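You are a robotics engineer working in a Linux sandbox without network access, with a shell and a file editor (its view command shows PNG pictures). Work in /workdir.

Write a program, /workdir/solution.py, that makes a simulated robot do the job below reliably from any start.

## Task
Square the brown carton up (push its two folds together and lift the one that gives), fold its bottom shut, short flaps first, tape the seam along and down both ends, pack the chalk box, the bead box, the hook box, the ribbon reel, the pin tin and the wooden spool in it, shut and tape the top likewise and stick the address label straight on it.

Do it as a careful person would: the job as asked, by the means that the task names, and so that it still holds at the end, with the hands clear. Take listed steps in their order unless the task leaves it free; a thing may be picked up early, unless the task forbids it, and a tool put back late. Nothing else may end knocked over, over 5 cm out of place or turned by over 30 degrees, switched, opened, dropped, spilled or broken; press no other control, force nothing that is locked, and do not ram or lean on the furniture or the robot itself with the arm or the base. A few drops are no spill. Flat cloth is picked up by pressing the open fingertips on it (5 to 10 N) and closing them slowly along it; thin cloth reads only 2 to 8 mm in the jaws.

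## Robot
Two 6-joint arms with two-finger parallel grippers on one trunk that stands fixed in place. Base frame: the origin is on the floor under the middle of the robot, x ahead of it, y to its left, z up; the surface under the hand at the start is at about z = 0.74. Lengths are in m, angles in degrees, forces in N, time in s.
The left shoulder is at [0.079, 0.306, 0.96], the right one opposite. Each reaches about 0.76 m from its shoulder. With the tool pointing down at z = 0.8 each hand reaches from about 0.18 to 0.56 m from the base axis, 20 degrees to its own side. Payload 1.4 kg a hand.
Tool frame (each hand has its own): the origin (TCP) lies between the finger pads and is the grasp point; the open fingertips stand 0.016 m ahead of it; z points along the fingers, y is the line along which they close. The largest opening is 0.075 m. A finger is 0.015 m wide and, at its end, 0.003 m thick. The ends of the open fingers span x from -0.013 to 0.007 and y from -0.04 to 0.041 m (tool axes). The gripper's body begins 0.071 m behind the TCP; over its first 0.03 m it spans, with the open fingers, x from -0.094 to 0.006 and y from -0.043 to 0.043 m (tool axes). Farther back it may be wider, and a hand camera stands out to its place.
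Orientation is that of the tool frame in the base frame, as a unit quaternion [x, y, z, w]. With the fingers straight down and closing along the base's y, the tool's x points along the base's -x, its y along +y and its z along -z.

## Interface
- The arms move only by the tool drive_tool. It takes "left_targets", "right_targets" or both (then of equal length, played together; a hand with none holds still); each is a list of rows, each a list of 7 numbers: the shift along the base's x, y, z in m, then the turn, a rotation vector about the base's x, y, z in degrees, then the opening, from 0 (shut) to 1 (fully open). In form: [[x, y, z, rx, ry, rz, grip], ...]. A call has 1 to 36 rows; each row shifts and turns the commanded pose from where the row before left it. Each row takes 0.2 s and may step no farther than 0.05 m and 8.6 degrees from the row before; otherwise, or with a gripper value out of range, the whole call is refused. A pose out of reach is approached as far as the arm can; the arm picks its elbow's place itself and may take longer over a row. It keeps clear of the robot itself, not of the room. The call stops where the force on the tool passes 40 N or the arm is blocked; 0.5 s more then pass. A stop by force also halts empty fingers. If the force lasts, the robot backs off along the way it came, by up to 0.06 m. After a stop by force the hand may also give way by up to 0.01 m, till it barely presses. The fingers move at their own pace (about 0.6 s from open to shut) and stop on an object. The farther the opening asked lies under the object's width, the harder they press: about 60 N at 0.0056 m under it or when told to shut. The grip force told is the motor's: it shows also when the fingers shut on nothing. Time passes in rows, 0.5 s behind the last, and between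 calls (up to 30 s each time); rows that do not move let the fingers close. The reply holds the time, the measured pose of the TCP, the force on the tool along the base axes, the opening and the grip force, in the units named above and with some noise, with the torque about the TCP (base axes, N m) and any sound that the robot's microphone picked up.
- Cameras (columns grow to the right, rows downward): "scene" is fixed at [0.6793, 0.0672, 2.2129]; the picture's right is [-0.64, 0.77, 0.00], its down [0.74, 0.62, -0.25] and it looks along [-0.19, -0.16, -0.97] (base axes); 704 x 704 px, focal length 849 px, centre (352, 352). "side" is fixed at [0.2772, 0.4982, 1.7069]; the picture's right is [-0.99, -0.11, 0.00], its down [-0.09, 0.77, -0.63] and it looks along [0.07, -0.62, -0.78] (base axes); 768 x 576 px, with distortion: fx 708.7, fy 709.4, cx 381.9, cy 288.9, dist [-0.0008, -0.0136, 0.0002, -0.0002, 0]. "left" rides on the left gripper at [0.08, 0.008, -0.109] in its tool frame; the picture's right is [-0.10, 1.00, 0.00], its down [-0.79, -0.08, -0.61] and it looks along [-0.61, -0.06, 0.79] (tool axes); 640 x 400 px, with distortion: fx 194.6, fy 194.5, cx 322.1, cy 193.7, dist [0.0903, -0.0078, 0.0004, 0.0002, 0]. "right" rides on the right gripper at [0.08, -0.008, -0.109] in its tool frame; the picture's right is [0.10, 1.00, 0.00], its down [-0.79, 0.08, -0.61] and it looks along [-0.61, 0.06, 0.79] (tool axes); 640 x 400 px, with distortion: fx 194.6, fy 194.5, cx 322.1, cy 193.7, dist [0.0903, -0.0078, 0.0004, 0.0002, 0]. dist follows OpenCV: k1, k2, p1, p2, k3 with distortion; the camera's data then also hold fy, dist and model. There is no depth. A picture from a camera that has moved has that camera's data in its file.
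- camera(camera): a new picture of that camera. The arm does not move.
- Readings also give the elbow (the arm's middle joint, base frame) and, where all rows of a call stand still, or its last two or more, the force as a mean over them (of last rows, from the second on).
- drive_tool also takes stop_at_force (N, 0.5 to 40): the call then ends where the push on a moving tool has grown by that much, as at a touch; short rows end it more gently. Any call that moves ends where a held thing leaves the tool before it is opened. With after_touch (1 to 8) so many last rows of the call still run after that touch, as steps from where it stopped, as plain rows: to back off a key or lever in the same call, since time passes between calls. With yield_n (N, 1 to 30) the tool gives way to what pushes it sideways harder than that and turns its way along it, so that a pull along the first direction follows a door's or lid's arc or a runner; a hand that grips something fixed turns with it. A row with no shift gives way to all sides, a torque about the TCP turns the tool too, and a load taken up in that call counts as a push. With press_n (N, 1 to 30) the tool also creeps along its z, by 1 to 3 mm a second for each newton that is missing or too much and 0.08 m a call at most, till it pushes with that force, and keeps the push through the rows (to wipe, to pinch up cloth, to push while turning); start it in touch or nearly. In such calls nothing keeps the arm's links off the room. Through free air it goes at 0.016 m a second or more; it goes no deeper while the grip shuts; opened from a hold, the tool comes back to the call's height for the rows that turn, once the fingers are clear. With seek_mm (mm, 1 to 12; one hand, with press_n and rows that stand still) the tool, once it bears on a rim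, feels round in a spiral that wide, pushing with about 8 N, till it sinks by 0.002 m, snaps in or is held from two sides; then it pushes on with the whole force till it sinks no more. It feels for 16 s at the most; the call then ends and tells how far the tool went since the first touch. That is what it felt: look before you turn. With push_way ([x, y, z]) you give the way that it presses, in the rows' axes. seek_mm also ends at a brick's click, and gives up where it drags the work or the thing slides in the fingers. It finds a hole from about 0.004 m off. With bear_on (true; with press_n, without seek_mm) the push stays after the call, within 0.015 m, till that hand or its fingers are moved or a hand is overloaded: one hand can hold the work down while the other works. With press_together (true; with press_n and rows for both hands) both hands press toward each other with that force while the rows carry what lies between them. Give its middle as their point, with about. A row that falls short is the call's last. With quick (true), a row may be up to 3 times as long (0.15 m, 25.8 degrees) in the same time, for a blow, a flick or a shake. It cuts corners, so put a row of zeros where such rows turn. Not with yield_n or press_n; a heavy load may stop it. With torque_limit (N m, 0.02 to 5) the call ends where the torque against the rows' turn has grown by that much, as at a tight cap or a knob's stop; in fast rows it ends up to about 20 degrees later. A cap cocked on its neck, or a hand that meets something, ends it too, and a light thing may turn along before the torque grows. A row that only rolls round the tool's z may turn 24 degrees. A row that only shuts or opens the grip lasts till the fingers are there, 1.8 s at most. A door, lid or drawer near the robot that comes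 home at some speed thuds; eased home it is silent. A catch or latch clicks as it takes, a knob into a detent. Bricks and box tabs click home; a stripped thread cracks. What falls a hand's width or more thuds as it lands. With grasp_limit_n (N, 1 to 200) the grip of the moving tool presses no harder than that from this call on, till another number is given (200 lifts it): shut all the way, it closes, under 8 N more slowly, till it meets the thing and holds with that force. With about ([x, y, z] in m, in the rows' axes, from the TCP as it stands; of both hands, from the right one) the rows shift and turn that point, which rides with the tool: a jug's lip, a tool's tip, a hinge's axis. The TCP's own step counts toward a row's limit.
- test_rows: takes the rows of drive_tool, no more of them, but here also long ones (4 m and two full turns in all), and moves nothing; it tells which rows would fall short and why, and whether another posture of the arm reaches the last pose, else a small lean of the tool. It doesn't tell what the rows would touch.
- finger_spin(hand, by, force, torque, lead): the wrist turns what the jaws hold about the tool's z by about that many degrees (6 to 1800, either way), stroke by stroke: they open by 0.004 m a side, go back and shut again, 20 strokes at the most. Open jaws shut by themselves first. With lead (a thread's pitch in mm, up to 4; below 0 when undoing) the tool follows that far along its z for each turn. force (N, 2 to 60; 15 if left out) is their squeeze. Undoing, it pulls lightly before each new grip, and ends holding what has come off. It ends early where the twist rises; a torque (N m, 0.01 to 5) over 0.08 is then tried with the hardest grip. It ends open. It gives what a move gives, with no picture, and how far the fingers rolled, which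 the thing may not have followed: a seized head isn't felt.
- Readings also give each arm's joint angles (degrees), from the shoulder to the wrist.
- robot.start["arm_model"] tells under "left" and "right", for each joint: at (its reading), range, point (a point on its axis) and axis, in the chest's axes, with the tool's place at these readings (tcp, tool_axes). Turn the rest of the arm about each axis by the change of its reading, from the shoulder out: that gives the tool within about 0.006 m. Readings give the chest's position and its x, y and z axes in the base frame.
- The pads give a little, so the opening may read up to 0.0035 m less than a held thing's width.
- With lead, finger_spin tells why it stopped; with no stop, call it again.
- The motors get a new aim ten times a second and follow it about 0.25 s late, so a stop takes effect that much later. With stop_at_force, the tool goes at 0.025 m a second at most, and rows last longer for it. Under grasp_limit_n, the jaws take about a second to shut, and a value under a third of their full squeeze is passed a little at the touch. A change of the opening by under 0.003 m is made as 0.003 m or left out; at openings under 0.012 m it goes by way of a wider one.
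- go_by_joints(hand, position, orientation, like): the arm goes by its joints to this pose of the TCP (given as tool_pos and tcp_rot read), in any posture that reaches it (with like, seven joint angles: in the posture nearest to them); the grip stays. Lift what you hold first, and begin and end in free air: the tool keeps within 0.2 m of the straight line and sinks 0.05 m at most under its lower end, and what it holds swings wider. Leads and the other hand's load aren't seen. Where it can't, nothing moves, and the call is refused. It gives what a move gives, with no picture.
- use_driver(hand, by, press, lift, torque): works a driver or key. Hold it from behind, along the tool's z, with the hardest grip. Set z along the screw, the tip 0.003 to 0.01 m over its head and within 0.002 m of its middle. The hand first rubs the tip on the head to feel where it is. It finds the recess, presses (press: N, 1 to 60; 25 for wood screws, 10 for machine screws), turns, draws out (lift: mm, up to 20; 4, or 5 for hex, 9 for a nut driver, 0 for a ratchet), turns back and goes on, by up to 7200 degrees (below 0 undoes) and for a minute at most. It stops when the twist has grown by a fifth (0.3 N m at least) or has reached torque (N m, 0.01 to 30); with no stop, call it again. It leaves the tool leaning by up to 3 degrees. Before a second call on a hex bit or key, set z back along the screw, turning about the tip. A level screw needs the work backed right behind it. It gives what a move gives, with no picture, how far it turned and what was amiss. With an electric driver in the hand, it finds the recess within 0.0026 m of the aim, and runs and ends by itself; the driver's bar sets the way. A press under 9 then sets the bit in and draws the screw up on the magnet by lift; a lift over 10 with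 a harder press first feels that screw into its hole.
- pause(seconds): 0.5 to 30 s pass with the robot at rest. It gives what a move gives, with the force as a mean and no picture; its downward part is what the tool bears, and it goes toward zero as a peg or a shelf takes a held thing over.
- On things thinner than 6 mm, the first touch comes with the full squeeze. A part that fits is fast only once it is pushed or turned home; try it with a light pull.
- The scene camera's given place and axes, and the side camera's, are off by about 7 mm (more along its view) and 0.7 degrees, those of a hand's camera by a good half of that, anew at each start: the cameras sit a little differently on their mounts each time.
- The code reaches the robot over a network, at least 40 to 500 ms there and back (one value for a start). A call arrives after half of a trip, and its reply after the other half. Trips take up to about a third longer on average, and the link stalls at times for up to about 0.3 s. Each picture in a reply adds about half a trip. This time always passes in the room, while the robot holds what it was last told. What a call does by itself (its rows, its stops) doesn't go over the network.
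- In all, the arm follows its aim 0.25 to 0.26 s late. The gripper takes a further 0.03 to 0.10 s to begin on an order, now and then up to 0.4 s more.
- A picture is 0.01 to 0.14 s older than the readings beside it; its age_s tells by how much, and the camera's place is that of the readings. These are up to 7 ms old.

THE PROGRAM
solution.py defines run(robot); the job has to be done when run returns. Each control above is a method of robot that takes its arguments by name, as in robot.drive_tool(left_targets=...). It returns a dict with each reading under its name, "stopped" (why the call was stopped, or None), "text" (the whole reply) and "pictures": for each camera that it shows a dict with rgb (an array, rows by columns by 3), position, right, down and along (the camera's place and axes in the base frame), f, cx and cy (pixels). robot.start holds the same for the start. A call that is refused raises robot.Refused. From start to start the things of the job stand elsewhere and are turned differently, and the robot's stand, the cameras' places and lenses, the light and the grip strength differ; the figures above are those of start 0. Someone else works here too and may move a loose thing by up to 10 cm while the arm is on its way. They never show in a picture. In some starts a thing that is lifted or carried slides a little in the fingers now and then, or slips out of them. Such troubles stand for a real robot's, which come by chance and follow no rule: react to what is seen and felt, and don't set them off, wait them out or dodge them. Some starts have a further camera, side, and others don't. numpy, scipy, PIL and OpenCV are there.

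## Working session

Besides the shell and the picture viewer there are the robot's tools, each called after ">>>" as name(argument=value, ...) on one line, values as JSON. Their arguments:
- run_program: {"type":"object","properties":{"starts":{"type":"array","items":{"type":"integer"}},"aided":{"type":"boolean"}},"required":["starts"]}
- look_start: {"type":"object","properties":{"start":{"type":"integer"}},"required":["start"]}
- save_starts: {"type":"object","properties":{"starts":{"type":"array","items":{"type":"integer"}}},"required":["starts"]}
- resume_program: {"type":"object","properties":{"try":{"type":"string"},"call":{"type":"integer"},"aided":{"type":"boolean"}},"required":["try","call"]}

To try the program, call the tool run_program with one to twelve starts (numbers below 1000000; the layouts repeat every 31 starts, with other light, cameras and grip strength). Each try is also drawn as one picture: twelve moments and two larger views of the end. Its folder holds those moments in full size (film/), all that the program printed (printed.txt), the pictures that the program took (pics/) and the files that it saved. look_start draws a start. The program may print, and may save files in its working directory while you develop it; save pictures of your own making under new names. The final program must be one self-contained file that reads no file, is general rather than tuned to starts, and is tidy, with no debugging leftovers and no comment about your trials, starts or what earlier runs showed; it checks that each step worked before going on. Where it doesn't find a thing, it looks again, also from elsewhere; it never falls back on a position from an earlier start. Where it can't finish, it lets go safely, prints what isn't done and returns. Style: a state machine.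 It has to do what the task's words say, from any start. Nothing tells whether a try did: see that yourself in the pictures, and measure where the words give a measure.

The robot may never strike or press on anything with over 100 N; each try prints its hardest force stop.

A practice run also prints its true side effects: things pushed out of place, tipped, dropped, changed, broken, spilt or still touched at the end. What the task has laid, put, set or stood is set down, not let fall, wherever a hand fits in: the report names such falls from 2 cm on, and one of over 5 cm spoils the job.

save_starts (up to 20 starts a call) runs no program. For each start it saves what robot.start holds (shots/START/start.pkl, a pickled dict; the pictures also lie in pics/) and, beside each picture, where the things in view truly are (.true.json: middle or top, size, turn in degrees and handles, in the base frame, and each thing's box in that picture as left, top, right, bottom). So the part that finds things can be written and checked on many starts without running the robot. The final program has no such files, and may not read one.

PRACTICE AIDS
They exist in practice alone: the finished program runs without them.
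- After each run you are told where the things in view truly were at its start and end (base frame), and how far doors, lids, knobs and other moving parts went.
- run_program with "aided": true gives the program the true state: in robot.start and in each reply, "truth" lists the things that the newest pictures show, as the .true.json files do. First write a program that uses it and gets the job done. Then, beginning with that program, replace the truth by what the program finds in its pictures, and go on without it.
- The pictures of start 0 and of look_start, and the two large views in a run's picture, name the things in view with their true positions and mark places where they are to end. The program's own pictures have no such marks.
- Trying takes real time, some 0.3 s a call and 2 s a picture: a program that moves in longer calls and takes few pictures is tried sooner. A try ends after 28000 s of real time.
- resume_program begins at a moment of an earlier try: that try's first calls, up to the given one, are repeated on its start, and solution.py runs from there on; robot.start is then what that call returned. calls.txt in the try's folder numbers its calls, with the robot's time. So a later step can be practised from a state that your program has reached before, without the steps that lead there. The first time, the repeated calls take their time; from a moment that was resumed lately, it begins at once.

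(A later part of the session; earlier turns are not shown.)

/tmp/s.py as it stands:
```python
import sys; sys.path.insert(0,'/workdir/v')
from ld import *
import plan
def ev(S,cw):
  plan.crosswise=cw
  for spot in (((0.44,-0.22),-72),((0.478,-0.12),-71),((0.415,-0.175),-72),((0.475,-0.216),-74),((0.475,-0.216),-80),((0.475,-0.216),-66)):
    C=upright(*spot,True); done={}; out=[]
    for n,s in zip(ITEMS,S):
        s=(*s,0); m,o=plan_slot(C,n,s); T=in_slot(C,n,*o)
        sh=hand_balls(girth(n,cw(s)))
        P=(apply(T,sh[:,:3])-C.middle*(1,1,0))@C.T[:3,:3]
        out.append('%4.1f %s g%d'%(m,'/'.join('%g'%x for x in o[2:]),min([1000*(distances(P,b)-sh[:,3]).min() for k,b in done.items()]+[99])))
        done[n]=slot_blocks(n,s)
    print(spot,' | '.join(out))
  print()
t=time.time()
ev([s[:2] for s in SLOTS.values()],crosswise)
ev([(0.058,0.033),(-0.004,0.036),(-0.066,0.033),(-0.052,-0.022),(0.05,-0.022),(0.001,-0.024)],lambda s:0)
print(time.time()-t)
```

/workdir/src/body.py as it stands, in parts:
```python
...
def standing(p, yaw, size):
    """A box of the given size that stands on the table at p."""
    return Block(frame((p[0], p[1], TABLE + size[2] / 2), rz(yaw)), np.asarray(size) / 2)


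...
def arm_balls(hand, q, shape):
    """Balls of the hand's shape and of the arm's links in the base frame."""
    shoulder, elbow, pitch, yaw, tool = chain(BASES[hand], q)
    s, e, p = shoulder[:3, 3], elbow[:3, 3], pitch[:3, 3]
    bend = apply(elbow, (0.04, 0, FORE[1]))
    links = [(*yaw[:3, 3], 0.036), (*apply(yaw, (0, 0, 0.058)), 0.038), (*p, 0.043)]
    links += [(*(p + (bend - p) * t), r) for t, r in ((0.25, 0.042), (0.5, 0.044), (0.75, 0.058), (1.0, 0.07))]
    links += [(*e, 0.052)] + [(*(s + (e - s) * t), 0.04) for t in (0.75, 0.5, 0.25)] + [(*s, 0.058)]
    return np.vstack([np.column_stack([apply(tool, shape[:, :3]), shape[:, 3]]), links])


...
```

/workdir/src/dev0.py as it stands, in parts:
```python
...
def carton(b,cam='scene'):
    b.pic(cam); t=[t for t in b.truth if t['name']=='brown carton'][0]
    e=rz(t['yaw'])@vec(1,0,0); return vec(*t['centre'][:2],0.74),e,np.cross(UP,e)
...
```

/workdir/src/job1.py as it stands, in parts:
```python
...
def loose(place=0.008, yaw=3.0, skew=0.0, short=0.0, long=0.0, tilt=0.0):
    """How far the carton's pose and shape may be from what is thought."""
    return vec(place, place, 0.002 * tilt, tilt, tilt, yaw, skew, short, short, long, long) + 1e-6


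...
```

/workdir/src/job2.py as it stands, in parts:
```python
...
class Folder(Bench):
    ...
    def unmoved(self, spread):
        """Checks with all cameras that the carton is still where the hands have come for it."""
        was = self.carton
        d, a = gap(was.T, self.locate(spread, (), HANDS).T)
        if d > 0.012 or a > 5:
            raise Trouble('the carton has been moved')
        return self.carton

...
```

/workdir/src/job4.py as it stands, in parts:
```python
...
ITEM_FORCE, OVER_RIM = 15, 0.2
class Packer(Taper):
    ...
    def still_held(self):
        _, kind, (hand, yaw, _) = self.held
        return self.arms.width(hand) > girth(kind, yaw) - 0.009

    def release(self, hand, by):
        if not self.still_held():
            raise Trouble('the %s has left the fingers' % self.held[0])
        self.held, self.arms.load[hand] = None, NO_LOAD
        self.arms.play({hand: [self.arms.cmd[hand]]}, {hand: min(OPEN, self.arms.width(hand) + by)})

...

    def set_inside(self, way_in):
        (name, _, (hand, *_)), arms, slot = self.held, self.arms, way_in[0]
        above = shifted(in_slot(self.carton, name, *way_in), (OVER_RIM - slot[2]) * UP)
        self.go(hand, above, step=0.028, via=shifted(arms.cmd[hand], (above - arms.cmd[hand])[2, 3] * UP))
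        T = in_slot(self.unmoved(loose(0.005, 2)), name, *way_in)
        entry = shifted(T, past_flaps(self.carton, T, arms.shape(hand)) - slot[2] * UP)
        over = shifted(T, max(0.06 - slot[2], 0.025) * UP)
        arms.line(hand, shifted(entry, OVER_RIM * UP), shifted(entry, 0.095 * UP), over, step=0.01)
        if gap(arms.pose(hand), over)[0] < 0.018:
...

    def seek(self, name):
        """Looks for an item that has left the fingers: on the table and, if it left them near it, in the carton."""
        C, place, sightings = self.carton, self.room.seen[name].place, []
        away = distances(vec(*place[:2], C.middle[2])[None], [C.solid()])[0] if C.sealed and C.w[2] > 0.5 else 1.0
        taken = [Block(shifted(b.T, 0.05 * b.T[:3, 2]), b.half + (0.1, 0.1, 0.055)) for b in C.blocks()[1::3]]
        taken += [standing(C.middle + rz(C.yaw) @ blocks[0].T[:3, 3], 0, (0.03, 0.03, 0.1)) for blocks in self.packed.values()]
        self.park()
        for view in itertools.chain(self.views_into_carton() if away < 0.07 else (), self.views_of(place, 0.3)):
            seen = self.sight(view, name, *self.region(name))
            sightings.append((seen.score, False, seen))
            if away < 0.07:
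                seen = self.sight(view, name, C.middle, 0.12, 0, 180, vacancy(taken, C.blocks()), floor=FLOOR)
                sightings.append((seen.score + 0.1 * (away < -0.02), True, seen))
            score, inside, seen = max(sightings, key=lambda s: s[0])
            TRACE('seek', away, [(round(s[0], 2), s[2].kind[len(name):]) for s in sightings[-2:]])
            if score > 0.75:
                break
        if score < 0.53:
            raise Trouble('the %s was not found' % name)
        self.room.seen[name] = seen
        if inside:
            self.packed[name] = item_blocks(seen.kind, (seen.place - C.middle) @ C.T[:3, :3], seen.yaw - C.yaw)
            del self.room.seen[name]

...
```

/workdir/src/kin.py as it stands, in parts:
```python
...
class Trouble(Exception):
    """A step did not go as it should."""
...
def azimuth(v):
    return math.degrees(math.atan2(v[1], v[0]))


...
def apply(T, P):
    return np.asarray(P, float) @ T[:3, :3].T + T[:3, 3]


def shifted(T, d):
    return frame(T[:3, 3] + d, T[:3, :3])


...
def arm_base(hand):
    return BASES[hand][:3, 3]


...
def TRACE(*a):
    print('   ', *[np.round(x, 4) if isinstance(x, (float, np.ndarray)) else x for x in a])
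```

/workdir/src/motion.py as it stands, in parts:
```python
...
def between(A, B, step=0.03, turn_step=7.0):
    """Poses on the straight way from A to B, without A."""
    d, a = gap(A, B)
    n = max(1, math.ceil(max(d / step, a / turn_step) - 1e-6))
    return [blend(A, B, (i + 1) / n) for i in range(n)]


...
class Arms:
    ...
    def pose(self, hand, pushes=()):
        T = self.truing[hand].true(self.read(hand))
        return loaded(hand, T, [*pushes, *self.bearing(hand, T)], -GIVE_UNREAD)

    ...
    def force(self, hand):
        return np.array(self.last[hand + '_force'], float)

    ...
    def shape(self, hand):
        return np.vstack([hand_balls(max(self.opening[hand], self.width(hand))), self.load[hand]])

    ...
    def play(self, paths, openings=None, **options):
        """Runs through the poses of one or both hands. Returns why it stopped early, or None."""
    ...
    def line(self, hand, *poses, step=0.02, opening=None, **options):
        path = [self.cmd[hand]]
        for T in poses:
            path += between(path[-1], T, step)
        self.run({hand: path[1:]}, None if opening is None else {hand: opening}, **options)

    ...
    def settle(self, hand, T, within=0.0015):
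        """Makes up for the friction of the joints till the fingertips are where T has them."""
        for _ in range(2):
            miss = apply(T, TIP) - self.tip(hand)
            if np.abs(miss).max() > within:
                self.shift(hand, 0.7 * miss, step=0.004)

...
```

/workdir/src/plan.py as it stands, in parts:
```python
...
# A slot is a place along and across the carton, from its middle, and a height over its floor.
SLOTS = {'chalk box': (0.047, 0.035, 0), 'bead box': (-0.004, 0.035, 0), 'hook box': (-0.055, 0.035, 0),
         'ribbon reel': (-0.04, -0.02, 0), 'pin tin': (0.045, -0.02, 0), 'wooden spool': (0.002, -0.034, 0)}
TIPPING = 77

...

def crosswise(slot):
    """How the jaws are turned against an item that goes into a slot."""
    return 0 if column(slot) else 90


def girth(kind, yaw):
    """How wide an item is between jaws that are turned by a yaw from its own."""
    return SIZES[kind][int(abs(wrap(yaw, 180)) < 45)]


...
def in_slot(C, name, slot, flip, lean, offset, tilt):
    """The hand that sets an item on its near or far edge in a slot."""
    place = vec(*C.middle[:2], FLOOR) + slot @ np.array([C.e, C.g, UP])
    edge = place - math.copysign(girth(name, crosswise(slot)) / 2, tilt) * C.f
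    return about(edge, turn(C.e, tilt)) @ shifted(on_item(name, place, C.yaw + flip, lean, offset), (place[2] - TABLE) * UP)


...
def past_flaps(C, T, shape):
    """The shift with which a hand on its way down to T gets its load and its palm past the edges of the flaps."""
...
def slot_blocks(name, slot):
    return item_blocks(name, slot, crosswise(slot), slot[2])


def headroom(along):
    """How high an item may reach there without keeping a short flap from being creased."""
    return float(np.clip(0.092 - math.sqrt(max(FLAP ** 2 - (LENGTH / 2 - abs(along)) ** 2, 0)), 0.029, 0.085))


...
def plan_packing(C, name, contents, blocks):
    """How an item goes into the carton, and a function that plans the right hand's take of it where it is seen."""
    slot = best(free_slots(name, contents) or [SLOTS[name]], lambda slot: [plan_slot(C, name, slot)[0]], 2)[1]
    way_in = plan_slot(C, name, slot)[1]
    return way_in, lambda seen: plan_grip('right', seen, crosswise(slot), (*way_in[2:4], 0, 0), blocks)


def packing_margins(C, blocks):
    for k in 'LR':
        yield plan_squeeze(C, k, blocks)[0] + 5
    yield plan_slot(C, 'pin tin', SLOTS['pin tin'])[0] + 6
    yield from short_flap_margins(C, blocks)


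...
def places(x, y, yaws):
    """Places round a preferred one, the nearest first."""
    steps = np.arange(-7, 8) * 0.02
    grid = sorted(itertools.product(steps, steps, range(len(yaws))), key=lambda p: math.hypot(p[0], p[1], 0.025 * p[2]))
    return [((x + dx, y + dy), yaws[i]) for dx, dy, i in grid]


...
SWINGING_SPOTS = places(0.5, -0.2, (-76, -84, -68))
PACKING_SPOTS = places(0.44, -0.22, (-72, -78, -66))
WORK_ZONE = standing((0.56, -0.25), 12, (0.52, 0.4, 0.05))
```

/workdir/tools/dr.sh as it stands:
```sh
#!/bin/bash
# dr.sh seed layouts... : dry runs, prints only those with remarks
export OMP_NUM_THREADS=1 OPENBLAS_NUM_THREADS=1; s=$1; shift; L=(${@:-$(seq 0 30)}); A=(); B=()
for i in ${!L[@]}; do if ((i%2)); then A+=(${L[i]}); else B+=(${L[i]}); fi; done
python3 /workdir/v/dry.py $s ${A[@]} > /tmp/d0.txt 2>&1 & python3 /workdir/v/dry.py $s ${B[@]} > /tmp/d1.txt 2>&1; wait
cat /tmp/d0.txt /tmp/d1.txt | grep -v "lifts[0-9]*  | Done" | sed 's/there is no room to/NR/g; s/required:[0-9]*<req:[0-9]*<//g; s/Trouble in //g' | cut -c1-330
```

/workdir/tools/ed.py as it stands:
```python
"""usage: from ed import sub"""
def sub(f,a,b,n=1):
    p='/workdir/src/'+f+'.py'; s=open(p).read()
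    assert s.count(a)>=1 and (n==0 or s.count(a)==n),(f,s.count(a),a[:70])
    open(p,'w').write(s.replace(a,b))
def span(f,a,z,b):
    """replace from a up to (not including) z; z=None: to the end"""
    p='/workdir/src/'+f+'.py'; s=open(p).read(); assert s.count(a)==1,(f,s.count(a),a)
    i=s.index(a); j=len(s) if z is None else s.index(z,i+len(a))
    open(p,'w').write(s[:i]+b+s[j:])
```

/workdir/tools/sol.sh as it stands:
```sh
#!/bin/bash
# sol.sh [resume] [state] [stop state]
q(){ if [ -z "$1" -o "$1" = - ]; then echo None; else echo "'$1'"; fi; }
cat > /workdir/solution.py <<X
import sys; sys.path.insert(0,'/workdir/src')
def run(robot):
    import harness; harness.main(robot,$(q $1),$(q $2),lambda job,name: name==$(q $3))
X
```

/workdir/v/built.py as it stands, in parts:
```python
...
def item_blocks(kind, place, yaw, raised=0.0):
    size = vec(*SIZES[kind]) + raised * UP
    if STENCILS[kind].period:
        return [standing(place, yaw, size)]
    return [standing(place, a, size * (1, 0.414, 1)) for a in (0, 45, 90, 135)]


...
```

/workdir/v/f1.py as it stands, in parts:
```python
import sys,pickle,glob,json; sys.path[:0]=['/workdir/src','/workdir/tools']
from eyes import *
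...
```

```bash
cd /workdir && grep -n "crosswise" src/*.py v/*.py | cut -c1-60; cat > /tmp/e.py <<'E'
import sys; sys.path.insert(0,'/workdir/tools')
from ed import *
sub('body',"(*apply(yaw, (0, 0, 0.058)), 0.038)","(*apply(yaw, (0, 0, 0.063)), 0.035)",1)
span('plan',"SLOTS = {","TIPPING =","""SLOTS = {'chalk box': (0.057, 0.033, 0), 'bead box': (-0.003, 0.031, 0), 'hook box': (-0.063, 0.032, 0),
         'ribbon reel': (-0.05, -0.023, 0), 'pin tin': (0.049, -0.023, 0), 'wooden spool': (0.001, -0.023, 0)}
""")
span('plan',"def crosswise(","def girth(","")
sub('plan',"def girth(kind, yaw):","def girth(kind, yaw=0):",1)
sub('plan',"girth(name, crosswise(slot))","girth(name)",3)
sub('plan',"item_blocks(name, slot, crosswise(slot), slot[2])","item_blocks(name, slot, 0, slot[2])",1)
sub('plan',"seen, crosswise(slot), (*way_in","seen, 0, (*way_in",1)
sub('plan',"""def packing_margins(C, blocks):
""","""def packing_margins(C, blocks):
    yield 14 - abs(azimuth(C.middle - arm_base('right')) - azimuth(C.f))
""",1)
sub('plan',"places(0.44, -0.22, (-72, -78, -66))","places(0.44, -0.21, (-76, -71, -81, -66))",1)
span('job4',"    def set_inside(","    def seek(",'''    def lower(self, hand, T, height):
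        """Lowers a hand from a height over T till it is there or catches on something. Returns by how much it misses T."""
        arms, over = self.arms, shifted(T, height * UP)
        arms.line(hand, over, step=0.01)
        if gap(arms.pose(hand), over)[0] < 0.018:
            arms.settle(hand, over)
        start = arms.cmd[hand]
        for drop in np.linspace(0.35, 1, 4) * (height + 0.001):
            stop = arms.play({hand: between(arms.cmd[hand], shifted(start, -drop * UP), 0.005)}, stop_at_force=8)
            if gap(arms.pose(hand), shifted(over, -drop * UP))[0] > 0.009:
                break
        TRACE('inside', drop, (arms.pose(hand) - T)[:3, 3] @ self.carton.T[:3, :3], arms.force(hand), bool(stop))
        return (arms.pose(hand) - T)[:3, 3]

    def set_inside(self, way_in):
        (name, _, (hand, *_)), arms, (slot, flip, lean, offset, tilt) = self.held, self.arms, way_in
        above = shifted(in_slot(self.carton, name, *way_in), (OVER_RIM - slot[2]) * UP)
        self.go(hand, above, step=0.028, via=shifted(arms.cmd[hand], (above - arms.cmd[hand])[2, 3] * UP))
        C = self.unmoved(loose(0.005, 2))
        T = in_slot(C, name, *way_in)
        entry = [shifted(T, past_flaps(C, T, arms.shape(hand)) + (up - slot[2]) * UP) for up in (OVER_RIM, 0.095)]
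        arms.line(hand, *entry, step=0.01)
        TRACE('way in', name, vec(*slot), flip, lean, offset, tilt)
        for more in (2.5, -5, 0):
            miss = self.lower(hand, in_slot(C, name, slot, flip, lean, offset, tilt), max(0.06 - slot[2], 0.025))
            PEEK(self, hand)
            short = miss[2]
            if short + 0.0003 * abs(tilt) < 0.0178 or not self.still_held():
                break
            # A wrist that catches on the far flap swings the fingers toward it.
            lean, tilt = (lean - 1, tilt + 3) if miss @ C.f > 0.006 else (lean + more, tilt)
        else:
            fits = short + slot[2] + ITEMS[name][2] < headroom(abs(slot[0]) + STENCILS[name].radius)
            if short > (0.04 if fits and len(self.bumps) > 1 else 0.019):
                if short < 0.06:
                    self.bumps.append(standing(slot, 0, (0.02, 0.02, short + slot[2])))
                arms.line(hand, *entry[::-1], step=0.012)
                raise Trouble('the hand does not get into the carton')
        self.release(hand, 0.012)
        self.packed[name] = slot_blocks(name, slot + max(short - 0.005, 0) * UP)
        arms.line(hand, shifted(arms.cmd[hand], (0.06 - slot[2]) * UP), *entry[::-1], step=0.012)

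''')
E
python3 /tmp/e.py; sed -i 's/            stop = arms.play({hand: between(arms.cmd\[hand\], shifted(start/            arms.play({hand: between(arms.cmd[hand], shifted(start/; s/, arms.force(hand), bool(stop))/, arms.force(hand))/' src/job4.py; sed -i 's/^ev(\[s\[:2\].*/ev([s[:2] for s in SLOTS.values()],lambda s:0)/; /^ev(\[(0.058/d' /tmp/s.py; python3 /tmp/s.py; tools/sol.sh 099_start27/447 - fold_long; ls runs/099_start27/state_* | tr '\n' ' ' | sed 's/runs.099_start27.//g'; grep "==" runs/099_start27/trace.txt | sed -n 14,26p
```

```text
src/plan.py:397:def crosswise(slot):
src/plan.py:427:    edge = place - math.copysign(girth(name,
src/plan.py:434:    shape, boxy = hand_balls(girth(name, cro
src/plan.py:461:    return item_blocks(name, slot, crosswise
src/plan.py:482:        fingers = vec(*slot[:2], TABLE + 0.0
src/plan.py:569:    return way_in, lambda seen: plan_grip('r
v/built.py:1347:def crosswise(slot):
v/built.py:1377:    edge = place - math.copysign(girth(name,
v/built.py:1382:    walls, opening, boxy = C.blocks(), girth
v/built.py:1395:    return item_blocks(name, slot, crosswise
v/built.py:1420:        fingers = middle + np.outer((1, -1),
v/built.py:1501:    return way_in, lambda seen: plan_grip('r
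v/q3.py:6:    m,o=plan_slot(C,n); T=in_slot(C,n,*o); op=girt
((0.44, -0.22), -72)  6.4 28/0.005/23 g99 |  7.8 7/0/17.5 g26 |  1.0 30/0/22 g14 | -0.1 23/0/1 g4 |  5.9 25/0/2.5 g5 |  9.0 8/0/2.5 g12
((0.478, -0.12), -71)  2.5 28/0/21.5 g99 |  7.9 9/0/17.5 g25 |  7.1 28/0.01/23.5 g14 |  3.2 27/0/2.5 g5 |  1.0 23/0/2.5 g5 |  7.7 6/0/2.5 g12
((0.415, -0.175), -72)  3.7 28/0/23 g99 |  7.4 5/0/17.5 g27 |  5.1 30/0/23.5 g15 |  3.6 25/0/1 g4 |  1.9 25/0/1 g5 |  7.7 6/0/2.5 g12
((0.475, -0.216), -74)  5.9 30/0/23 g99 |  7.8 7/0/17.5 g26 |  3.3 30/0/22 g14 |  1.0 25/0/-0.5 g4 |  5.9 25/0/2.5 g5 |  8.5 8/0/2.5 g12
((0.475, -0.216), -80)  4.8 28/0/23 g99 |  7.4 9/0/19 g25 |  5.1 30/0/23.5 g15 |  3.4 25/0/1 g4 |  3.0 25/0/1 g5 |  7.7 6/0/2.5 g12
((0.475, -0.216), -66)  8.5 26/0.01/23 g99 |  7.8 7/0/17.5 g26 | -0.2 28/0/20.5 g15 | -1.6 23/0/-2 g4 |  6.0 27/0/2.5 g5 |  9.0 8/0/2.5 g12

1.0178136825561523
state_1.pkl state_121.pkl state_146.pkl state_147.pkl state_194.pkl state_228.pkl state_264.pkl state_276.pkl state_283.pkl state_31.pkl state_320.pkl state_332.pkl state_346.pkl state_364.pkl state_381.pkl state_382.pkl state_394.pkl state_402.pkl state_413.pkl state_419.pkl state_429.pkl state_43.pkl state_446.pkl state_447.pkl state_455.pkl state_487.pkl state_496.pkl state_530.pkl state_539.pkl state_573.pkl state_582.pkl state_78.pkl == turn_round call 332 t690 cpu38
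== lay_on_side call 346 t716 cpu41
== stand call 364 t752 cpu43
== stand call 381 t787 cpu46
== fetch call 382 t787 cpu46
== fetch call 394 t818 cpu47
== stow call 402 t840 cpu47
== fetch call 413 t866 cpu48
== stow call 419 t881 cpu48
== fetch call 429 t906 cpu49
== stand call 446 t940 cpu50
== fetch call 447 t940 cpu50
== stow call 455 t968 cpu51
```

```bash
cd /workdir && tools/sol.sh; time tools/dr.sh 5; mkdir -p bak/src101 && cp src/*.py bak/src101/
```

```text
3 t1328 cpu16 lifts11 nowatch | Done.
13 t1319 cpu17 lifts12 hold the carton 3 | Done.
25 t1385 cpu18 lifts12 nowatch | Done.
30 t1376 cpu33 lifts11 cpu stand 14 | Done.
real	4m46.052s
user	9m13.785s
sys	0m0.111s
```

>>> run_program(starts=[31,32,33,37,42,43,45,46], aided=true)

```text
start 31: the program ran to its end; ended at 1584 s after 862 calls; force stops 0; side effects: none; picture: runs/101_start31/film.png
truly, at the start (base frame, m): brown carton middle [0.423, -0.264, 0.742], turned -107.0 degrees; chalk box middle [0.294, -0.007, 0.752], turned 137.0 degrees; brown carton inside top [0.38, -0.251, 0.818], turned -107.0 degrees; bead box middle [0.376, -0.071, 0.757], turned 95.0 degrees; hook box middle [0.298, 0.081, 0.75], turned -151.0 degrees; ribbon reel middle [0.388, 0.104, 0.754], turned 149.0 degrees; pin tin middle [0.472, 0.024, 0.753], turned 16.0 degrees; wooden spool middle [0.301, -0.103, 0.76], turned 169.0 degrees; address label middle [0.65, -0.001, 0.815], turned -119.0 degrees; cone holder middle [0.348, 0.375, 0.757], turned -97.0 degrees; cone holder middle [0.341, 0.316, 0.757], turned -97.0 degrees; felt pad middle [0.357, 0.451, 0.744], turned -97.0 degrees; cone holder middle [0.334, 0.256, 0.757], turned -97.0 degrees; brown carton left bottom flap middle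 [0.352, -0.205, 0.748], turned to 0.0 degrees (shut 90.0, open 0.0); thread guide bar middle [0.44, 0.405, 0.746], turned -97.0 degrees; brown carton front bottom flap middle [0.338, -0.238, 0.742], turned to 0.0 degrees (shut 90.0, open 0.0)
truly, at the end (base frame, m): brown carton middle [0.533, -0.188, 0.792], turned -52.0 degrees; chalk box middle [0.539, -0.258, 0.759], turned 122.0 degrees; brown carton inside top [0.473, -0.235, 0.748], turned -52.0 degrees; bead box middle [0.501, -0.207, 0.76], turned 127.0 degrees; ribbon reel middle [0.427, -0.207, 0.761], turned -60.0 degrees; pin tin middle [0.488, -0.291, 0.76], turned -42.0 degrees; wooden spool middle [0.453, -0.255, 0.764], turned -79.0 degrees; address label middle [0.456, -0.258, 0.845], turned -143.0 degrees; cone holder middle [0.348, 0.375, 0.757], turned -97.0 degrees; cone holder middle [0.341, 0.316, 0.757], turned -97.0 degrees; felt pad middle [0.357, 0.451, 0.744], turned -97.0 degrees; thread guide bar middle [0.44, 0.405, 0.746], turned -97.0 degrees; felt pad middle [0.367, 0.533, 0.744], turned -97.0 degrees; cone holder middle [0.334, 0.256, 0.757], turned -97.0 degrees; brown carton back top flap middle [0.446, -0.264, 0.843], turned to 90.3 degrees (shut 90.0, open 0.0); spool rod middle [0.42, 0.19, 0.794], turned -97.0 degrees
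truly, parts that move: brown carton left bottom flap turns from 90 (shut) to 0 (open) degrees: 0 at the start, 0 to 164 on the way, 89.7 at the end; brown carton front bottom flap turns from 90 (shut) to 0 (open) degrees: 0 at the start, -4.1 to 90.3 on the way, 90 at the end; brown carton left wall turns from 90 (shut) to 0 (open) degrees: 2 at the start, 2 to 90 on the way, 87.6 at the end; brown carton back bottom flap turns from 90 (shut) to 0 (open) degrees: 0 at the start, -11 to 90.3 on the way, 90 at the end; brown carton left top flap turns from 90 (shut) to 0 (open) degrees: 0 at the start, 0 to 146.5 on the way, 90 at the end; brown carton back wall turns from 90 (shut) to 0 (open) degrees: 178 at the start, 90 to 178 on the way, 92.4 at the end; brown carton front top flap turns from 90 (shut) to 0 (open) degrees: 0 at the start, -0.3 to 90.3 on the way, 90.2 at the end; brown carton back top flap turns from 90 (shut) to 0 (open) degrees: 0 at the start, -1 to 90.3 on the way, 90.3 at the end
@859 Done.
END call 862 t1583 cpu69 mem216 [0.533,

start 32: the program ran to its end; ended at 1888 s after 936 calls; force stops 0; side effects: none; picture: runs/101_start32/film.png
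truly, at the start (base frame, m): brown carton middle [0.524, -0.201, 0.742], turned -98.0 degrees; chalk box middle [0.403, -0.031, 0.752], turned 113.0 degrees; brown carton inside top [0.479, -0.195, 0.818], turned -98.0 degrees; bead box middle [0.48, -0.031, 0.757], turned -128.0 degrees; hook box middle [0.719, -0.178, 0.75], turned 111.0 degrees; ribbon reel middle [0.405, 0.104, 0.754], turned 177.0 degrees; pin tin middle [0.554, 0.05, 0.753], turned -111.0 degrees; wooden spool middle [0.687, 0.133, 0.76], turned 1.0 degrees; address label middle [0.739, 0.013, 0.815], turned -92.0 degrees; brown carton back bottom flap middle [0.414, -0.337, 0.751], turned to 0.0 degrees (shut 90.0, open 0.0); brown carton front bottom flap middle [0.436, -0.189, 0.742], turned to 0.0 degrees (shut 90.0, open 0.0); brown carton left bottom flap middle [0.445, -0.154, 0.748], turned to 0.0 degrees (shut 90.0, open 0.0); cone holder middle [0.454, 0.379, 0.757], turned -92.0 degrees; brown carton right bottom flap middle [0.413, -0.372, 0.744], turned to -0.0 degrees (shut 90.0, open 0.0); felt pad middle [0.456, 0.455, 0.744], turned -92.0 degrees; cone holder middle [0.452, 0.319, 0.757], turned -92.0 degrees
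truly, at the end (base frame, m): brown carton middle [0.572, -0.17, 0.792], turned -52.0 degrees; chalk box middle [0.578, -0.241, 0.759], turned 123.0 degrees; brown carton inside top [0.511, -0.217, 0.748], turned -52.0 degrees; bead box middle [0.541, -0.188, 0.76], turned -55.0 degrees; hook box middle [0.501, -0.139, 0.757], turned 136.0 degrees; pin tin middle [0.529, -0.27, 0.76], turned -166.0 degrees; wooden spool middle [0.497, -0.233, 0.764], turned -173.0 degrees; address label middle [0.496, -0.247, 0.845], turned -142.0 degrees; cone holder middle [0.454, 0.379, 0.757], turned -92.0 degrees; cone holder middle [0.452, 0.319, 0.757], turned -92.0 degrees; felt pad middle [0.456, 0.455, 0.744], turned -92.0 degrees; cone holder middle [0.449, 0.259, 0.757], turned -92.0 degrees; felt pad middle [0.459, 0.538, 0.744], turned -92.0 degrees; brown carton back top flap middle [0.483, -0.244, 0.843], turned to 90.3 degrees (shut 90.0, open 0.0); thread guide bar middle [0.543, 0.416, 0.746], turned -92.0 degrees; cone holder middle [0.447, 0.199, 0.757], turned -92.0 degrees
truly, parts that move: brown carton back bottom flap turns from 90 (shut) to 0 (open) degrees: 0 at the start, -1.7 to 90.4 on the way, 90 at the end; brown carton front bottom flap turns from 90 (shut) to 0 (open) degrees: 0 at the start, -2.7 to 90.4 on the way, 90 at the end; brown carton left bottom flap turns from 90 (shut) to 0 (open) degrees: 0 at the start, -1.3 to 166 on the way, 89.7 at the end; brown carton right bottom flap turns from 90 (shut) to 0 (open) degrees: -0 at the start, -0.4 to 165.8 on the way, 89.7 at the end; brown carton left wall turns from 90 (shut) to 0 (open) degrees: 2 at the start, 2 to 92.3 on the way, 88.1 at the end; brown carton left top flap turns from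 90 (shut) to 0 (open) degrees: 0 at the start, -0.7 to 146.6 on the way, 89.9 at the end; brown carton back wall turns from 90 (shut) to 0 (open) degrees: 178 at the start, 87.7 to 178 on the way, 91.9 at the end; brown carton front top flap turns from 90 (shut) to 0 (open) degrees: 0 at the start, -13.3 to 90.3 on the way, 90.2 at the end
@495 stow: the hand does not get into the carton
@539 fetch: the ribbon reel is not where it was seen
@933 Done.
END call 936 t1886 cpu84 mem262 [0.572,

start 33: the program ran to its end; ended at 774 s after 534 calls; force stops 1, the hardest at 40 N; side effects: none; picture: runs/101_start33/film.png
truly, at the start (base frame, m): brown carton middle [0.518, -0.082, 0.742], turned -93.0 degrees; chalk box middle [0.381, 0.085, 0.752], turned -139.0 degrees; brown carton inside top [0.473, -0.079, 0.818], turned -93.0 degrees; bead box middle [0.364, 0.24, 0.757], turned 169.0 degrees; hook box middle [0.539, 0.098, 0.75], turned 96.0 degrees; ribbon reel middle [0.349, 0.164, 0.754], turned -79.0 degrees; pin tin middle [0.465, 0.113, 0.753], turned 136.0 degrees; wooden spool middle [0.334, -0.085, 0.76], turned -111.0 degrees; address label middle [0.641, 0.16, 0.815], turned -82.0 degrees; spool rod middle [0.439, 0.307, 0.794], turned -85.0 degrees; cone holder middle [0.347, 0.294, 0.757], turned -85.0 degrees; brown carton front bottom flap middle [0.429, -0.077, 0.742], turned to 0.0 degrees (shut 90.0, open 0.0); brown carton left bottom flap middle [0.435, -0.042, 0.748], turned to 0.0 degrees (shut 90.0, open 0.0); spool rod middle [0.481, 0.311, 0.794], turned -85.0 degrees; brown carton back bottom flap middle [0.421, -0.227, 0.751], turned to 0.0 degrees (shut 90.0, open 0.0); cone holder middle [0.342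, 0.354, 0.757], turned -85.0 degrees
truly, at the end (base frame, m): brown carton middle [0.546, -0.059, 0.742], turned -95.0 degrees; chalk box middle [0.381, 0.085, 0.752], turned -139.0 degrees; brown carton inside top [0.501, -0.056, 0.818], turned -95.0 degrees; bead box middle [0.364, 0.24, 0.757], turned 169.0 degrees; hook box middle [0.541, 0.098, 0.75], turned 100.0 degrees; ribbon reel middle [0.349, 0.164, 0.754], turned -79.0 degrees; pin tin middle [0.465, 0.113, 0.753], turned 136.0 degrees; wooden spool middle [0.334, -0.085, 0.76], turned -111.0 degrees; address label middle [0.641, 0.16, 0.815], turned -82.0 degrees; spool rod middle [0.439, 0.307, 0.794], turned -85.0 degrees; cone holder middle [0.337, 0.414, 0.757], turned -85.0 degrees; cone holder middle [0.342, 0.354, 0.757], turned -85.0 degrees; cone holder middle [0.331, 0.473, 0.757], turned -85.0 degrees; spool rod middle [0.481, 0.311, 0.794], turned -85.0 degrees; cone holder middle [0.347, 0.294, 0.757], turned -85.0 degrees; spool rod middle [0.523, 0.315, 0.794], turned -85.0 degrees
truly, parts that move: brown carton front bottom flap turns from 90 (shut) to 0 (open) degrees: 0 at the start, -0.1 to 0.7 on the way, 0 at the end; brown carton left bottom flap turns from 90 (shut) to 0 (open) degrees: 0 at the start, -0.6 to 0.6 on the way, 0.3 at the end; brown carton back bottom flap turns from 90 (shut) to 0 (open) degrees: 0 at the start, -0.6 to 0 on the way, -0.6 at the end; brown carton left wall turns from 90 (shut) to 0 (open) degrees: 2 at the start, 2 to 2 on the way, 2 at the end; brown carton back wall turns from 90 (shut) to 0 (open) degrees: 178 at the start, 178 to 178 on the way, 178 at the end; brown carton left top flap turns from 90 (shut) to 0 (open) degrees: 0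 at the start, -0.5 to 0 on the way, -0.5 at the end; brown carton front top flap turns from 90 (shut) to 0 (open) degrees: 0 at the start, 0 to 0.9 on the way, 0.8 at the end; brown carton right bottom flap turns from 90 (shut) to 0 (open) degrees: -0 at the start, -0 to 0.8 on the way, 0.7 at the end
@95 square: stopped in row 1 (left hand): the force on the tool passed its limit at 40 N (the readings are fro
@179 square: something is in the way of the fingers
@266 square: something is in the way of the fingers
@304 make_room: the left hand found nothing to touch
@341 make_room: the left hand found nothing to touch
@378 make_room: the left hand found nothing to touch
@415 make_room: the left hand found nothing to touch
@452 make_room: the left hand found nothing to touch
@489 make_room: the left hand found nothing to touch
@526 make_room: the left hand found nothing to touch
@531 Not done: shutting and taping the bottom, packing the chalk box, packing the bead box, packing the hook b
END call 534 t773 cpu61 mem215 [0.546, -

start 37: the program ran to its end; ended at 1555 s after 956 calls; force stops 0; side effects: none; picture: runs/101_start37/film.png
truly, at the start (base frame, m): brown carton middle [0.445, -0.075, 0.742], turned -90.0 degrees; chalk box middle [0.365, 0.114, 0.752], turned 66.0 degrees; brown carton inside top [0.401, -0.075, 0.818], turned -90.0 degrees; bead box middle [0.616, 0.064, 0.757], turned -132.0 degrees; hook box middle [0.585, 0.239, 0.75], turned -30.0 degrees; ribbon reel middle [0.358, 0.268, 0.754], turned -32.0 degrees; pin tin middle [0.445, 0.255, 0.753], turned 84.0 degrees; wooden spool middle [0.503, 0.115, 0.76], turned -125.0 degrees; address label middle [0.687, 0.207, 0.815], turned -105.0 degrees; cone holder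 middle [0.354, 0.533, 0.757], turned -87.0 degrees; cone holder middle [0.357, 0.473, 0.757], turned -87.0 degrees; brown carton left bottom flap middle [0.36, -0.04, 0.748], turned to 0.0 degrees (shut 90.0, open 0.0); brown carton front bottom flap middle [0.356, -0.075, 0.742], turned to 0.0 degrees (shut 90.0, open 0.0); felt pad middle [0.351, 0.609, 0.744], turned -87.0 degrees; cone holder middle [0.36, 0.413, 0.757], turned -87.0 degrees; brown carton left wall middle [0.445, -0.04, 0.748], turned to 2.0 degrees (shut 90.0, open 0.0)
truly, at the end (base frame, m): brown carton middle [0.598, -0.169, 0.792], turned -52.0 degrees; brown carton inside top [0.537, -0.216, 0.748], turned -52.0 degrees; bead box middle [0.566, -0.185, 0.76], turned 127.0 degrees; hook box middle [0.522, -0.138, 0.757], turned -43.0 degrees; ribbon reel middle [0.489, -0.186, 0.761], turned 140.0 degrees; pin tin middle [0.551, -0.269, 0.76], turned 79.0 degrees; wooden spool middle [0.518, -0.23, 0.764], turned -175.0 degrees; address label middle [0.518, -0.237, 0.845], turned -143.0 degrees; spool rod middle [0.455, 0.363, 0.794], turned -87.0 degrees; cone holder middle [0.36, 0.413, 0.757], turned -87.0 degrees; cone holder middle [0.357, 0.473, 0.757], turned -87.0 degrees; cone holder middle [0.362, 0.353, 0.757], turned -87.0 degrees; spool rod middle [0.497, 0.364, 0.794], turned -87.0 degrees; cone holder middle [0.354, 0.533, 0.757], turned -87.0 degrees; spool rod middle [0.539, 0.366, 0.794], turned -87.0 degrees; felt pad middle [0.351, 0.609, 0.744], turned -87.0 degrees
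truly, parts that move: brown carton left bottom flap turns from 90 (shut) to 0 (open) degrees: 0 at the start, -1.8 to 162.9 on the way, 89.7 at the end; brown carton front bottom flap turns from 90 (shut) to 0 (open) degrees: 0 at the start, -3.4 to 90.3 on the way, 90 at the end; brown carton left wall turns from 90 (shut) to 0 (open) degrees: 2 at the start, 2 to 89.6 on the way, 88.8 at the end; brown carton back bottom flap turns from 90 (shut) to 0 (open) degrees: 0 at the start, -2.4 to 90.3 on the way, 90 at the end; brown carton left top flap turns from 90 (shut) to 0 (open) degrees: 0 at the start, 0 to 146.5 on the way, 89.9 at the end; brown carton front top flap turns from 90 (shut) to 0 (open) degrees: 0 at the start, -0.7 to 90.3 on the way, 90.2 at the end; brown carton back wall turns from 90 (shut) to 0 (open) degrees: 178 at the start, 90.4 to 178 on the way, 91.2 at the end; brown carton back top flap turns from 90 (shut) to 0 (open) degrees: 0 at the start, -1 to 90.3 on the way, 90.2 at the end
@278 take_gun: stopped in row 7 (right hand): the held thing left the tool; the commanded pose is now the meas
@953 Done.
END call 956 t1555 cpu89 mem265 [0.598,

start 42: the program ran to its end; ended at 1709 s after 954 calls; force stops 0; side effects: none; picture: runs/101_start42/film.png
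truly, at the start (base frame, m): chalk box middle [0.635, 0.079, 0.752], turned -32.0 degrees; brown carton inside top [0.454, -0.024, 0.818], turned -114.0 degrees; bead box middle [0.425, 0.212, 0.757], turned -33.0 degrees; hook box middle [0.324, 0.136, 0.75], turned -121.0 degrees; ribbon reel middle [0.511, 0.133, 0.754], turned 117.0 degrees; pin tin middle [0.528, 0.236, 0.753], turned 87.0 degrees; wooden spool middle [0.577, 0.321, 0.76], turned -61.0 degrees; address label middle [0.619, 0.213, 0.815], turned -87.0 degrees; spool rod middle [0.415, 0.375, 0.794], turned -84.0 degrees; spool rod middle [0.456, 0.379, 0.794], turned -84.0 degrees; cone holder middle [0.323, 0.359, 0.757], turned -84.0 degrees; spool rod middle [0.498, 0.384, 0.794], turned -84.0 degrees; brown carton back bottom flap middle [0.352, -0.143, 0.751], turned to 0.0 degrees (shut 90.0, open 0.0); brown carton left bottom flap middle [0.432, 0.024, 0.748], turned to 0.0 degrees (shut 90.0, open 0.0); rod block middle [0.509, 0.385, 0.754], turned -84.0 degrees; spool rod middle [0.54, 0.388, 0.794], turned -84.0 degrees
truly, at the end (base frame, m): brown carton middle [0.581, -0.141, 0.792], turned -60.0 degrees; chalk box middle [0.574, -0.209, 0.759], turned 114.0 degrees; brown carton inside top [0.514, -0.179, 0.748], turned -60.0 degrees; bead box middle [0.549, -0.15, 0.76], turned 120.0 degrees; hook box middle [0.514, -0.099, 0.757], turned 125.0 degrees; ribbon reel middle [0.472, -0.145, 0.761], turned -136.0 degrees; pin tin middle [0.521, -0.232, 0.76], turned 17.0 degrees; wooden spool middle [0.495, -0.19, 0.764], turned 61.0 degrees; address label middle [0.486, -0.195, 0.845], turned -150.0 degrees; spool rod middle [0.415, 0.375, 0.794], turned -84.0 degrees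; spool rod middle [0.456, 0.379, 0.794], turned -84.0 degrees; cone holder middle [0.316, 0.419, 0.757], turned -84.0 degrees; cone holder middle [0.323, 0.359, 0.757], turned -84.0 degrees; cone holder middle [0.309, 0.479, 0.757], turned -84.0 degrees; spool rod middle [0.498, 0.384, 0.794], turned -84.0 degrees; cone holder middle [0.303, 0.538, 0.757], turned -84.0 degrees
truly, parts that move: brown carton back bottom flap turns from 90 (shut) to 0 (open) degrees: 0 at the start, -2.1 to 90.3 on the way, 90 at the end; brown carton left bottom flap turns from 90 (shut) to 0 (open) degrees: 0 at the start, -0.8 to 165.5 on the way, 89.7 at the end; brown carton front bottom flap turns from 90 (shut) to 0 (open) degrees: 0 at the start, -5 to 90.4 on the way, 90 at the end; brown carton left wall turns from 90 (shut) to 0 (open) degrees: 2 at the start, 2 to 90.4 on the way, 87.7 at the end; brown carton back wall turns from 90 (shut) to 0 (open) degrees: 178 at the start, 89.6 to 178 on the way, 92.3 at the end; brown carton left top flap turns from 90 (shut) to 0 (open) degrees: 0 at the start, -0.6 to 146.6 on the way, 90 at the end; brown carton front top flap turns from 90 (shut) to 0 (open) degrees: 0 at the start, -0.4 to 90.3 on the way, 90.2 at the end; brown carton back top flap turns from 90 (shut) to 0 (open) degrees: 0 at the start, -0.2 to 90.3 on the way, 90.3 at the end
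@267 tape: the tape has not taken hold
@289 take_gun: the tape gun is not where it was seen
@951 Done.
END call 954 t1708 cpu90 mem261 [0.581,

start 43: the program ran to its end; ended at 1533 s after 916 calls; force stops 0; side effects: none; picture: runs/101_start43/film.png
truly, at the start (base frame, m): brown carton middle [0.429, -0.178, 0.742], turned -89.0 degrees; chalk box middle [0.448, 0.167, 0.752], turned -74.0 degrees; brown carton inside top [0.384, -0.178, 0.818], turned -89.0 degrees; bead box middle [0.423, -0.014, 0.757], turned -129.0 degrees; hook box middle [0.615, -0.03, 0.75], turned 65.0 degrees; ribbon reel middle [0.563, 0.081, 0.754], turned -67.0 degrees; pin tin middle [0.348, 0.027, 0.753], turned 24.0 degrees; wooden spool middle [0.379, 0.144, 0.76], turned -7.0 degrees; address label middle [0.661, 0.132, 0.815], turned -88.0 degrees; brown carton front bottom flap middle [0.34, -0.179, 0.742], turned to 0.0 degrees (shut 90.0, open 0.0); brown carton left bottom flap middle [0.343, -0.144, 0.748], turned to 0.0 degrees (shut 90.0, open 0.0); brown carton back bottom flap middle [0.343, -0.329, 0.751], turned to 0.0 degrees (shut 90.0, open 0.0); cone holder middle [0.368, 0.276, 0.757], turned -96.0 degrees; spool rod middle [0.461, 0.271, 0.794], turned -96.0 degrees; brown carton left wall middle [0.428, -0.142, 0.748], turned to 2.0 degrees (shut 90.0, open 0.0); brown carton back wall middle [0.432, -0.327, 0.751], turned to 178.0 degrees (shut 90.0, open 0.0)
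truly, at the end (base frame, m): brown carton middle [0.554, -0.192, 0.792], turned -52.0 degrees; chalk box middle [0.56, -0.263, 0.759], turned 125.0 degrees; brown carton inside top [0.493, -0.238, 0.748], turned -52.0 degrees; bead box middle [0.519, -0.213, 0.76], turned 132.0 degrees; hook box middle [0.478, -0.171, 0.757], turned 131.0 degrees; ribbon reel middle [0.446, -0.205, 0.761], turned 49.0 degrees; pin tin middle [0.51, -0.296, 0.76], turned 13.0 degrees; wooden spool middle [0.48, -0.259, 0.764], turned 103.0 degrees; address label middle [0.661, 0.132, 0.815], turned -88.0 degrees; cone holder middle [0.381, 0.396, 0.757], turned -96.0 degrees; cone holder middle [0.387, 0.455, 0.757], turned -96.0 degrees; cone holder middle [0.374, 0.336, 0.757], turned -96.0 degrees; spool rod middle [0.461, 0.271, 0.794], turned -96.0 degrees; cone holder middle [0.368, 0.276, 0.757], turned -96.0 degrees; felt pad middle [0.395, 0.531, 0.744], turned -96.0 degrees; thread guide bar middle [0.479, 0.485, 0.746], turned -96.0 degrees
truly, parts that move: brown carton front bottom flap turns from 90 (shut) to 0 (open) degrees: 0 at the start, -1.8 to 90.3 on the way, 90 at the end; brown carton left bottom flap turns from 90 (shut) to 0 (open) degrees: 0 at the start, -1.3 to 166.3 on the way, 89.7 at the end; brown carton back bottom flap turns from 90 (shut) to 0 (open) degrees: 0 at the start, -1.9 to 90.3 on the way, 90 at the end; brown carton left wall turns from 90 (shut) to 0 (open) degrees: 2 at the start, 2 to 89.6 on the way, 87.6 at the end; brown carton back wall turns from 90 (shut) to 0 (open) degrees: 178 at the start, 90.4 to 178 on the way, 92.4 at the end; brown carton left top flap turns from 90 (shut) to 0 (open) degrees: 0 at the start, -1.3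 to 146.7 on the way, 90 at the end; brown carton front top flap turns from 90 (shut) to 0 (open) degrees: 0 at the start, -0.2 to 90.3 on the way, 90.3 at the end; brown carton back top flap turns from 90 (shut) to 0 (open) degrees: 0 at the start, -1.4 to 90.3 on the way, 90.2 at the end
@803 return_gun: the tape gun is not back in its place
@813 return_gun: the tape gun is not where it was seen
@839 return_gun: the tape gun is not back in its place
@849 return_gun: the tape gun is not where it was seen
@875 return_gun: the tape gun is not back in its place
@885 return_gun: the tape gun is not where it was seen
@911 return_gun: the tape gun is not back in its place
@913 Not done: sticking the label on, tidying up.
END call 916 t1532 cpu78 mem238 [0.554,

start 45: the program ran to its end; ended at 1605 s after 963 calls; force stops 0; side effects: none; picture: runs/101_start45/film.png
truly, at the start (base frame, m): brown carton middle [0.514, -0.075, 0.742], turned -82.0 degrees; chalk box middle [0.448, 0.191, 0.752], turned 169.0 degrees; brown carton inside top [0.47, -0.081, 0.818], turned -82.0 degrees; bead box middle [0.621, 0.197, 0.757], turned -106.0 degrees; hook box middle [0.549, 0.182, 0.75], turned 96.0 degrees; ribbon reel middle [0.343, 0.133, 0.754], turned 7.0 degrees; pin tin middle [0.522, 0.095, 0.753], turned -147.0 degrees; wooden spool middle [0.671, -0.023, 0.76], turned -35.0 degrees; address label middle [0.716, 0.092, 0.815], turned -84.0 degrees; brown carton front bottom flap middle [0.426, -0.087, 0.742], turned to 0.0 degrees (shut 90.0, open 0.0); brown carton left bottom flap middle [0.425, -0.052, 0.748], turned to 0.0 degrees (shut 90.0, open 0.0); brown carton back bottom flap middle [0.447, -0.235, 0.751], turned to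 0.0 degrees (shut 90.0, open 0.0); cone holder middle [0.388, 0.29, 0.757], turned -94.0 degrees; spool rod middle [0.481, 0.289, 0.794], turned -94.0 degrees; cone holder middle [0.392, 0.35, 0.757], turned -94.0 degrees; spool rod middle [0.523, 0.286, 0.794], turned -94.0 degrees
truly, at the end (base frame, m): brown carton middle [0.53, -0.146, 0.792], turned -54.0 degrees; chalk box middle [0.535, -0.219, 0.759], turned -57.0 degrees; brown carton inside top [0.468, -0.191, 0.748], turned -54.0 degrees; bead box middle [0.499, -0.163, 0.76], turned -58.0 degrees; hook box middle [0.46, -0.116, 0.757], turned 137.0 degrees; ribbon reel middle [0.424, -0.161, 0.761], turned 152.0 degrees; pin tin middle [0.477, -0.246, 0.76], turned 10.0 degrees; wooden spool middle [0.449, -0.207, 0.764], turned 171.0 degrees; address label middle [0.716, 0.092, 0.815], turned -84.0 degrees; cone holder middle [0.396, 0.41, 0.757], turned -94.0 degrees; cone holder middle [0.392, 0.35, 0.757], turned -94.0 degrees; cone holder middle [0.4, 0.47, 0.757], turned -94.0 degrees; brown carton back top flap middle [0.429, -0.226, 0.872], turned to 40.6 degrees (shut 90.0, open 0.0); cone holder middle [0.388, 0.29, 0.757], turned -94.0 degrees; spool rod middle [0.481, 0.289, 0.794], turned -94.0 degrees; felt pad middle [0.406, 0.546, 0.744], turned -94.0 degrees
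truly, parts that move: brown carton front bottom flap turns from 90 (shut) to 0 (open) degrees: 0 at the start, -3.1 to 90.3 on the way, 90 at the end; brown carton left bottom flap turns from 90 (shut) to 0 (open) degrees: 0 at the start, -0.8 to 163.6 on the way, 89.7 at the end; brown carton back bottom flap turns from 90 (shut) to 0 (open) degrees: 0 at the start, -2.4 to 90.3 on the way, 90 at the end; brown carton left wall turns from 90 (shut) to 0 (open) degrees: 2 at the start, 2 to 90.3 on the way, 87.7 at the end; brown carton left top flap turns from 90 (shut) to 0 (open) degrees: 0 at the start, -0.5 to 146.5 on the way, 88.4 at the end; brown carton front top flap turns from 90 (shut) to 0 (open) degrees: 0 at the start, -0.8 to 83 on the way, 42 at the end; brown carton back wall turns from 90 (shut) to 0 (open) degrees: 178 at the start, 89.7 to 178 on the way, 92.3 at the end; brown carton right bottom flap turns from 90 (shut) to 0 (open) degrees: -0 at the start, -0.1 to 167.1 on the way, 89.7 at the end
@394 fetch: stopped in row 9 (left hand): the held thing left the tool; the commanded pose is now the measured
@580 fetch: stopped in row 8 (right hand): the held thing left the tool; the commanded pose is now the measure
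@825 tape: stopped in row 28 (right hand): the held thing left the tool; the commanded pose is now the measure
@846 tape: the tape gun was not found
@868 tape: the tape gun was not found
@890 tape: the tape gun was not found
@912 tape: the tape gun was not found
@934 tape: the tape gun was not found
@956 tape: the tape gun was not found
@960 Not done: shutting and taping the top, sticking the label on, tidying up.
END call 963 t1604 cpu197 mem264 [0.53,

start 46: the program ran to its end; ended at 414 s after 210 calls; force stops 0; side effects: none; picture: runs/101_start46/film.png
truly, at the start (base frame, m): brown carton middle [0.347, -0.28, 0.742], turned -114.0 degrees; chalk box middle [0.515, 0.084, 0.752], turned 167.0 degrees; brown carton inside top [0.307, -0.261, 0.818], turned -114.0 degrees; bead box middle [0.266, 0.042, 0.757], turned 14.0 degrees; hook box middle [0.515, -0.117, 0.75], turned 87.0 degrees; ribbon reel middle [0.288, -0.081, 0.754], turned -36.0 degrees; pin tin middle [0.372, -0.089, 0.753], turned -13.0 degrees; wooden spool middle [0.427, 0.048, 0.76], turned 162.0 degrees; address label middle [0.594, -0.018, 0.815], turned -96.0 degrees; cone holder middle [0.312, 0.358, 0.757], turned -96.0 degrees; cone holder middle [0.306, 0.298, 0.757], turned -96.0 degrees; felt pad middle [0.319, 0.434, 0.744], turned -96.0 degrees; thread guide bar middle [0.403, 0.389, 0.746], turned -96.0 degrees; cone holder middle [0.3, 0.239, 0.757], turned -96.0 degrees; felt pad middle [0.327, 0.516, 0.744], turned -96.0 degrees; spool rod middle [0.387, 0.175, 0.794], turned -96.0 degrees
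truly, at the end (base frame, m): brown carton middle [0.398, -0.278, 0.742], turned -114.0 degrees; chalk box middle [0.515, 0.084, 0.752], turned 167.0 degrees; brown carton inside top [0.357, -0.26, 0.819], turned -114.0 degrees; bead box middle [0.266, 0.042, 0.757], turned 14.0 degrees; hook box middle [0.287, 0.119, 0.75], turned 140.0 degrees; ribbon reel middle [0.288, -0.081, 0.754], turned -36.0 degrees; pin tin middle [0.387, 0.101, 0.753], turned -43.0 degrees; wooden spool middle [0.427, 0.048, 0.76], turned 162.0 degrees; address label middle [0.594, -0.018, 0.815], turned -96.0 degrees; brown carton back bottom flap middle [0.298, -0.284, 0.888], turned to 0.0 degrees (shut 90.0, open 0.0); brown carton back wall middle [0.379, -0.321, 0.888], turned to 108.1 degrees (shut 90.0, open 0.0); cone holder middle [0.312, 0.358, 0.757], turned -96.0 degrees; felt pad middle [0.319, 0.434, 0.744], turned -96.0 degrees; cone holder middle [0.306, 0.298, 0.757], turned -96.0 degrees; thread guide bar middle [0.403, 0.389, 0.746], turned -96.0 degrees; felt pad middle [0.327, 0.516, 0.744], turned -96.0 degrees
truly, parts that move: brown carton left bottom flap turns from 90 (shut) to 0 (open) degrees: 0 at the start, 0 to 0 on the way, 0 at the end; brown carton front bottom flap turns from 90 (shut) to 0 (open) degrees: 0 at the start, -0.1 to 0 on the way, -0 at the end; brown carton left wall turns from 90 (shut) to 0 (open) degrees: 2 at the start, 2 to 88.3 on the way, 71.9 at the end; brown carton back bottom flap turns from 90 (shut) to 0 (open) degrees: 0 at the start, 0 to 0 on the way, 0 at the end; brown carton left top flap turns from 90 (shut) to 0 (open) degrees: 0 at the start, 0 to 0 on the way, 0 at the end; brown carton back wall turns from 90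 (shut) to 0 (open) degrees: 178 at the start, 91.7 to 178 on the way, 108.1 at the end; brown carton front top flap turns from 90 (shut) to 0 (open) degrees: 0 at the start, 0 to 0 on the way, 0 at the end; brown carton back top flap turns from 90 (shut) to 0 (open) degrees: 0 at the start, 0 to 0 on the way, 0 at the end
@136 stand: there is no room to stand the carton up
@148 stand: there is no room to stand the carton up
@159 stand: there is no room to stand the carton up
@170 stand: there is no room to stand the carton up
@181 stand: there is no room to stand the carton up
@192 stand: there is no room to stand the carton up
@203 stand: there is no room to stand the carton up
@207 Not done: shutting and taping the bottom, packing the chalk box, packing the bead box, packing the hook b
END call 210 t412 cpu62 mem227 [0.398, -
```

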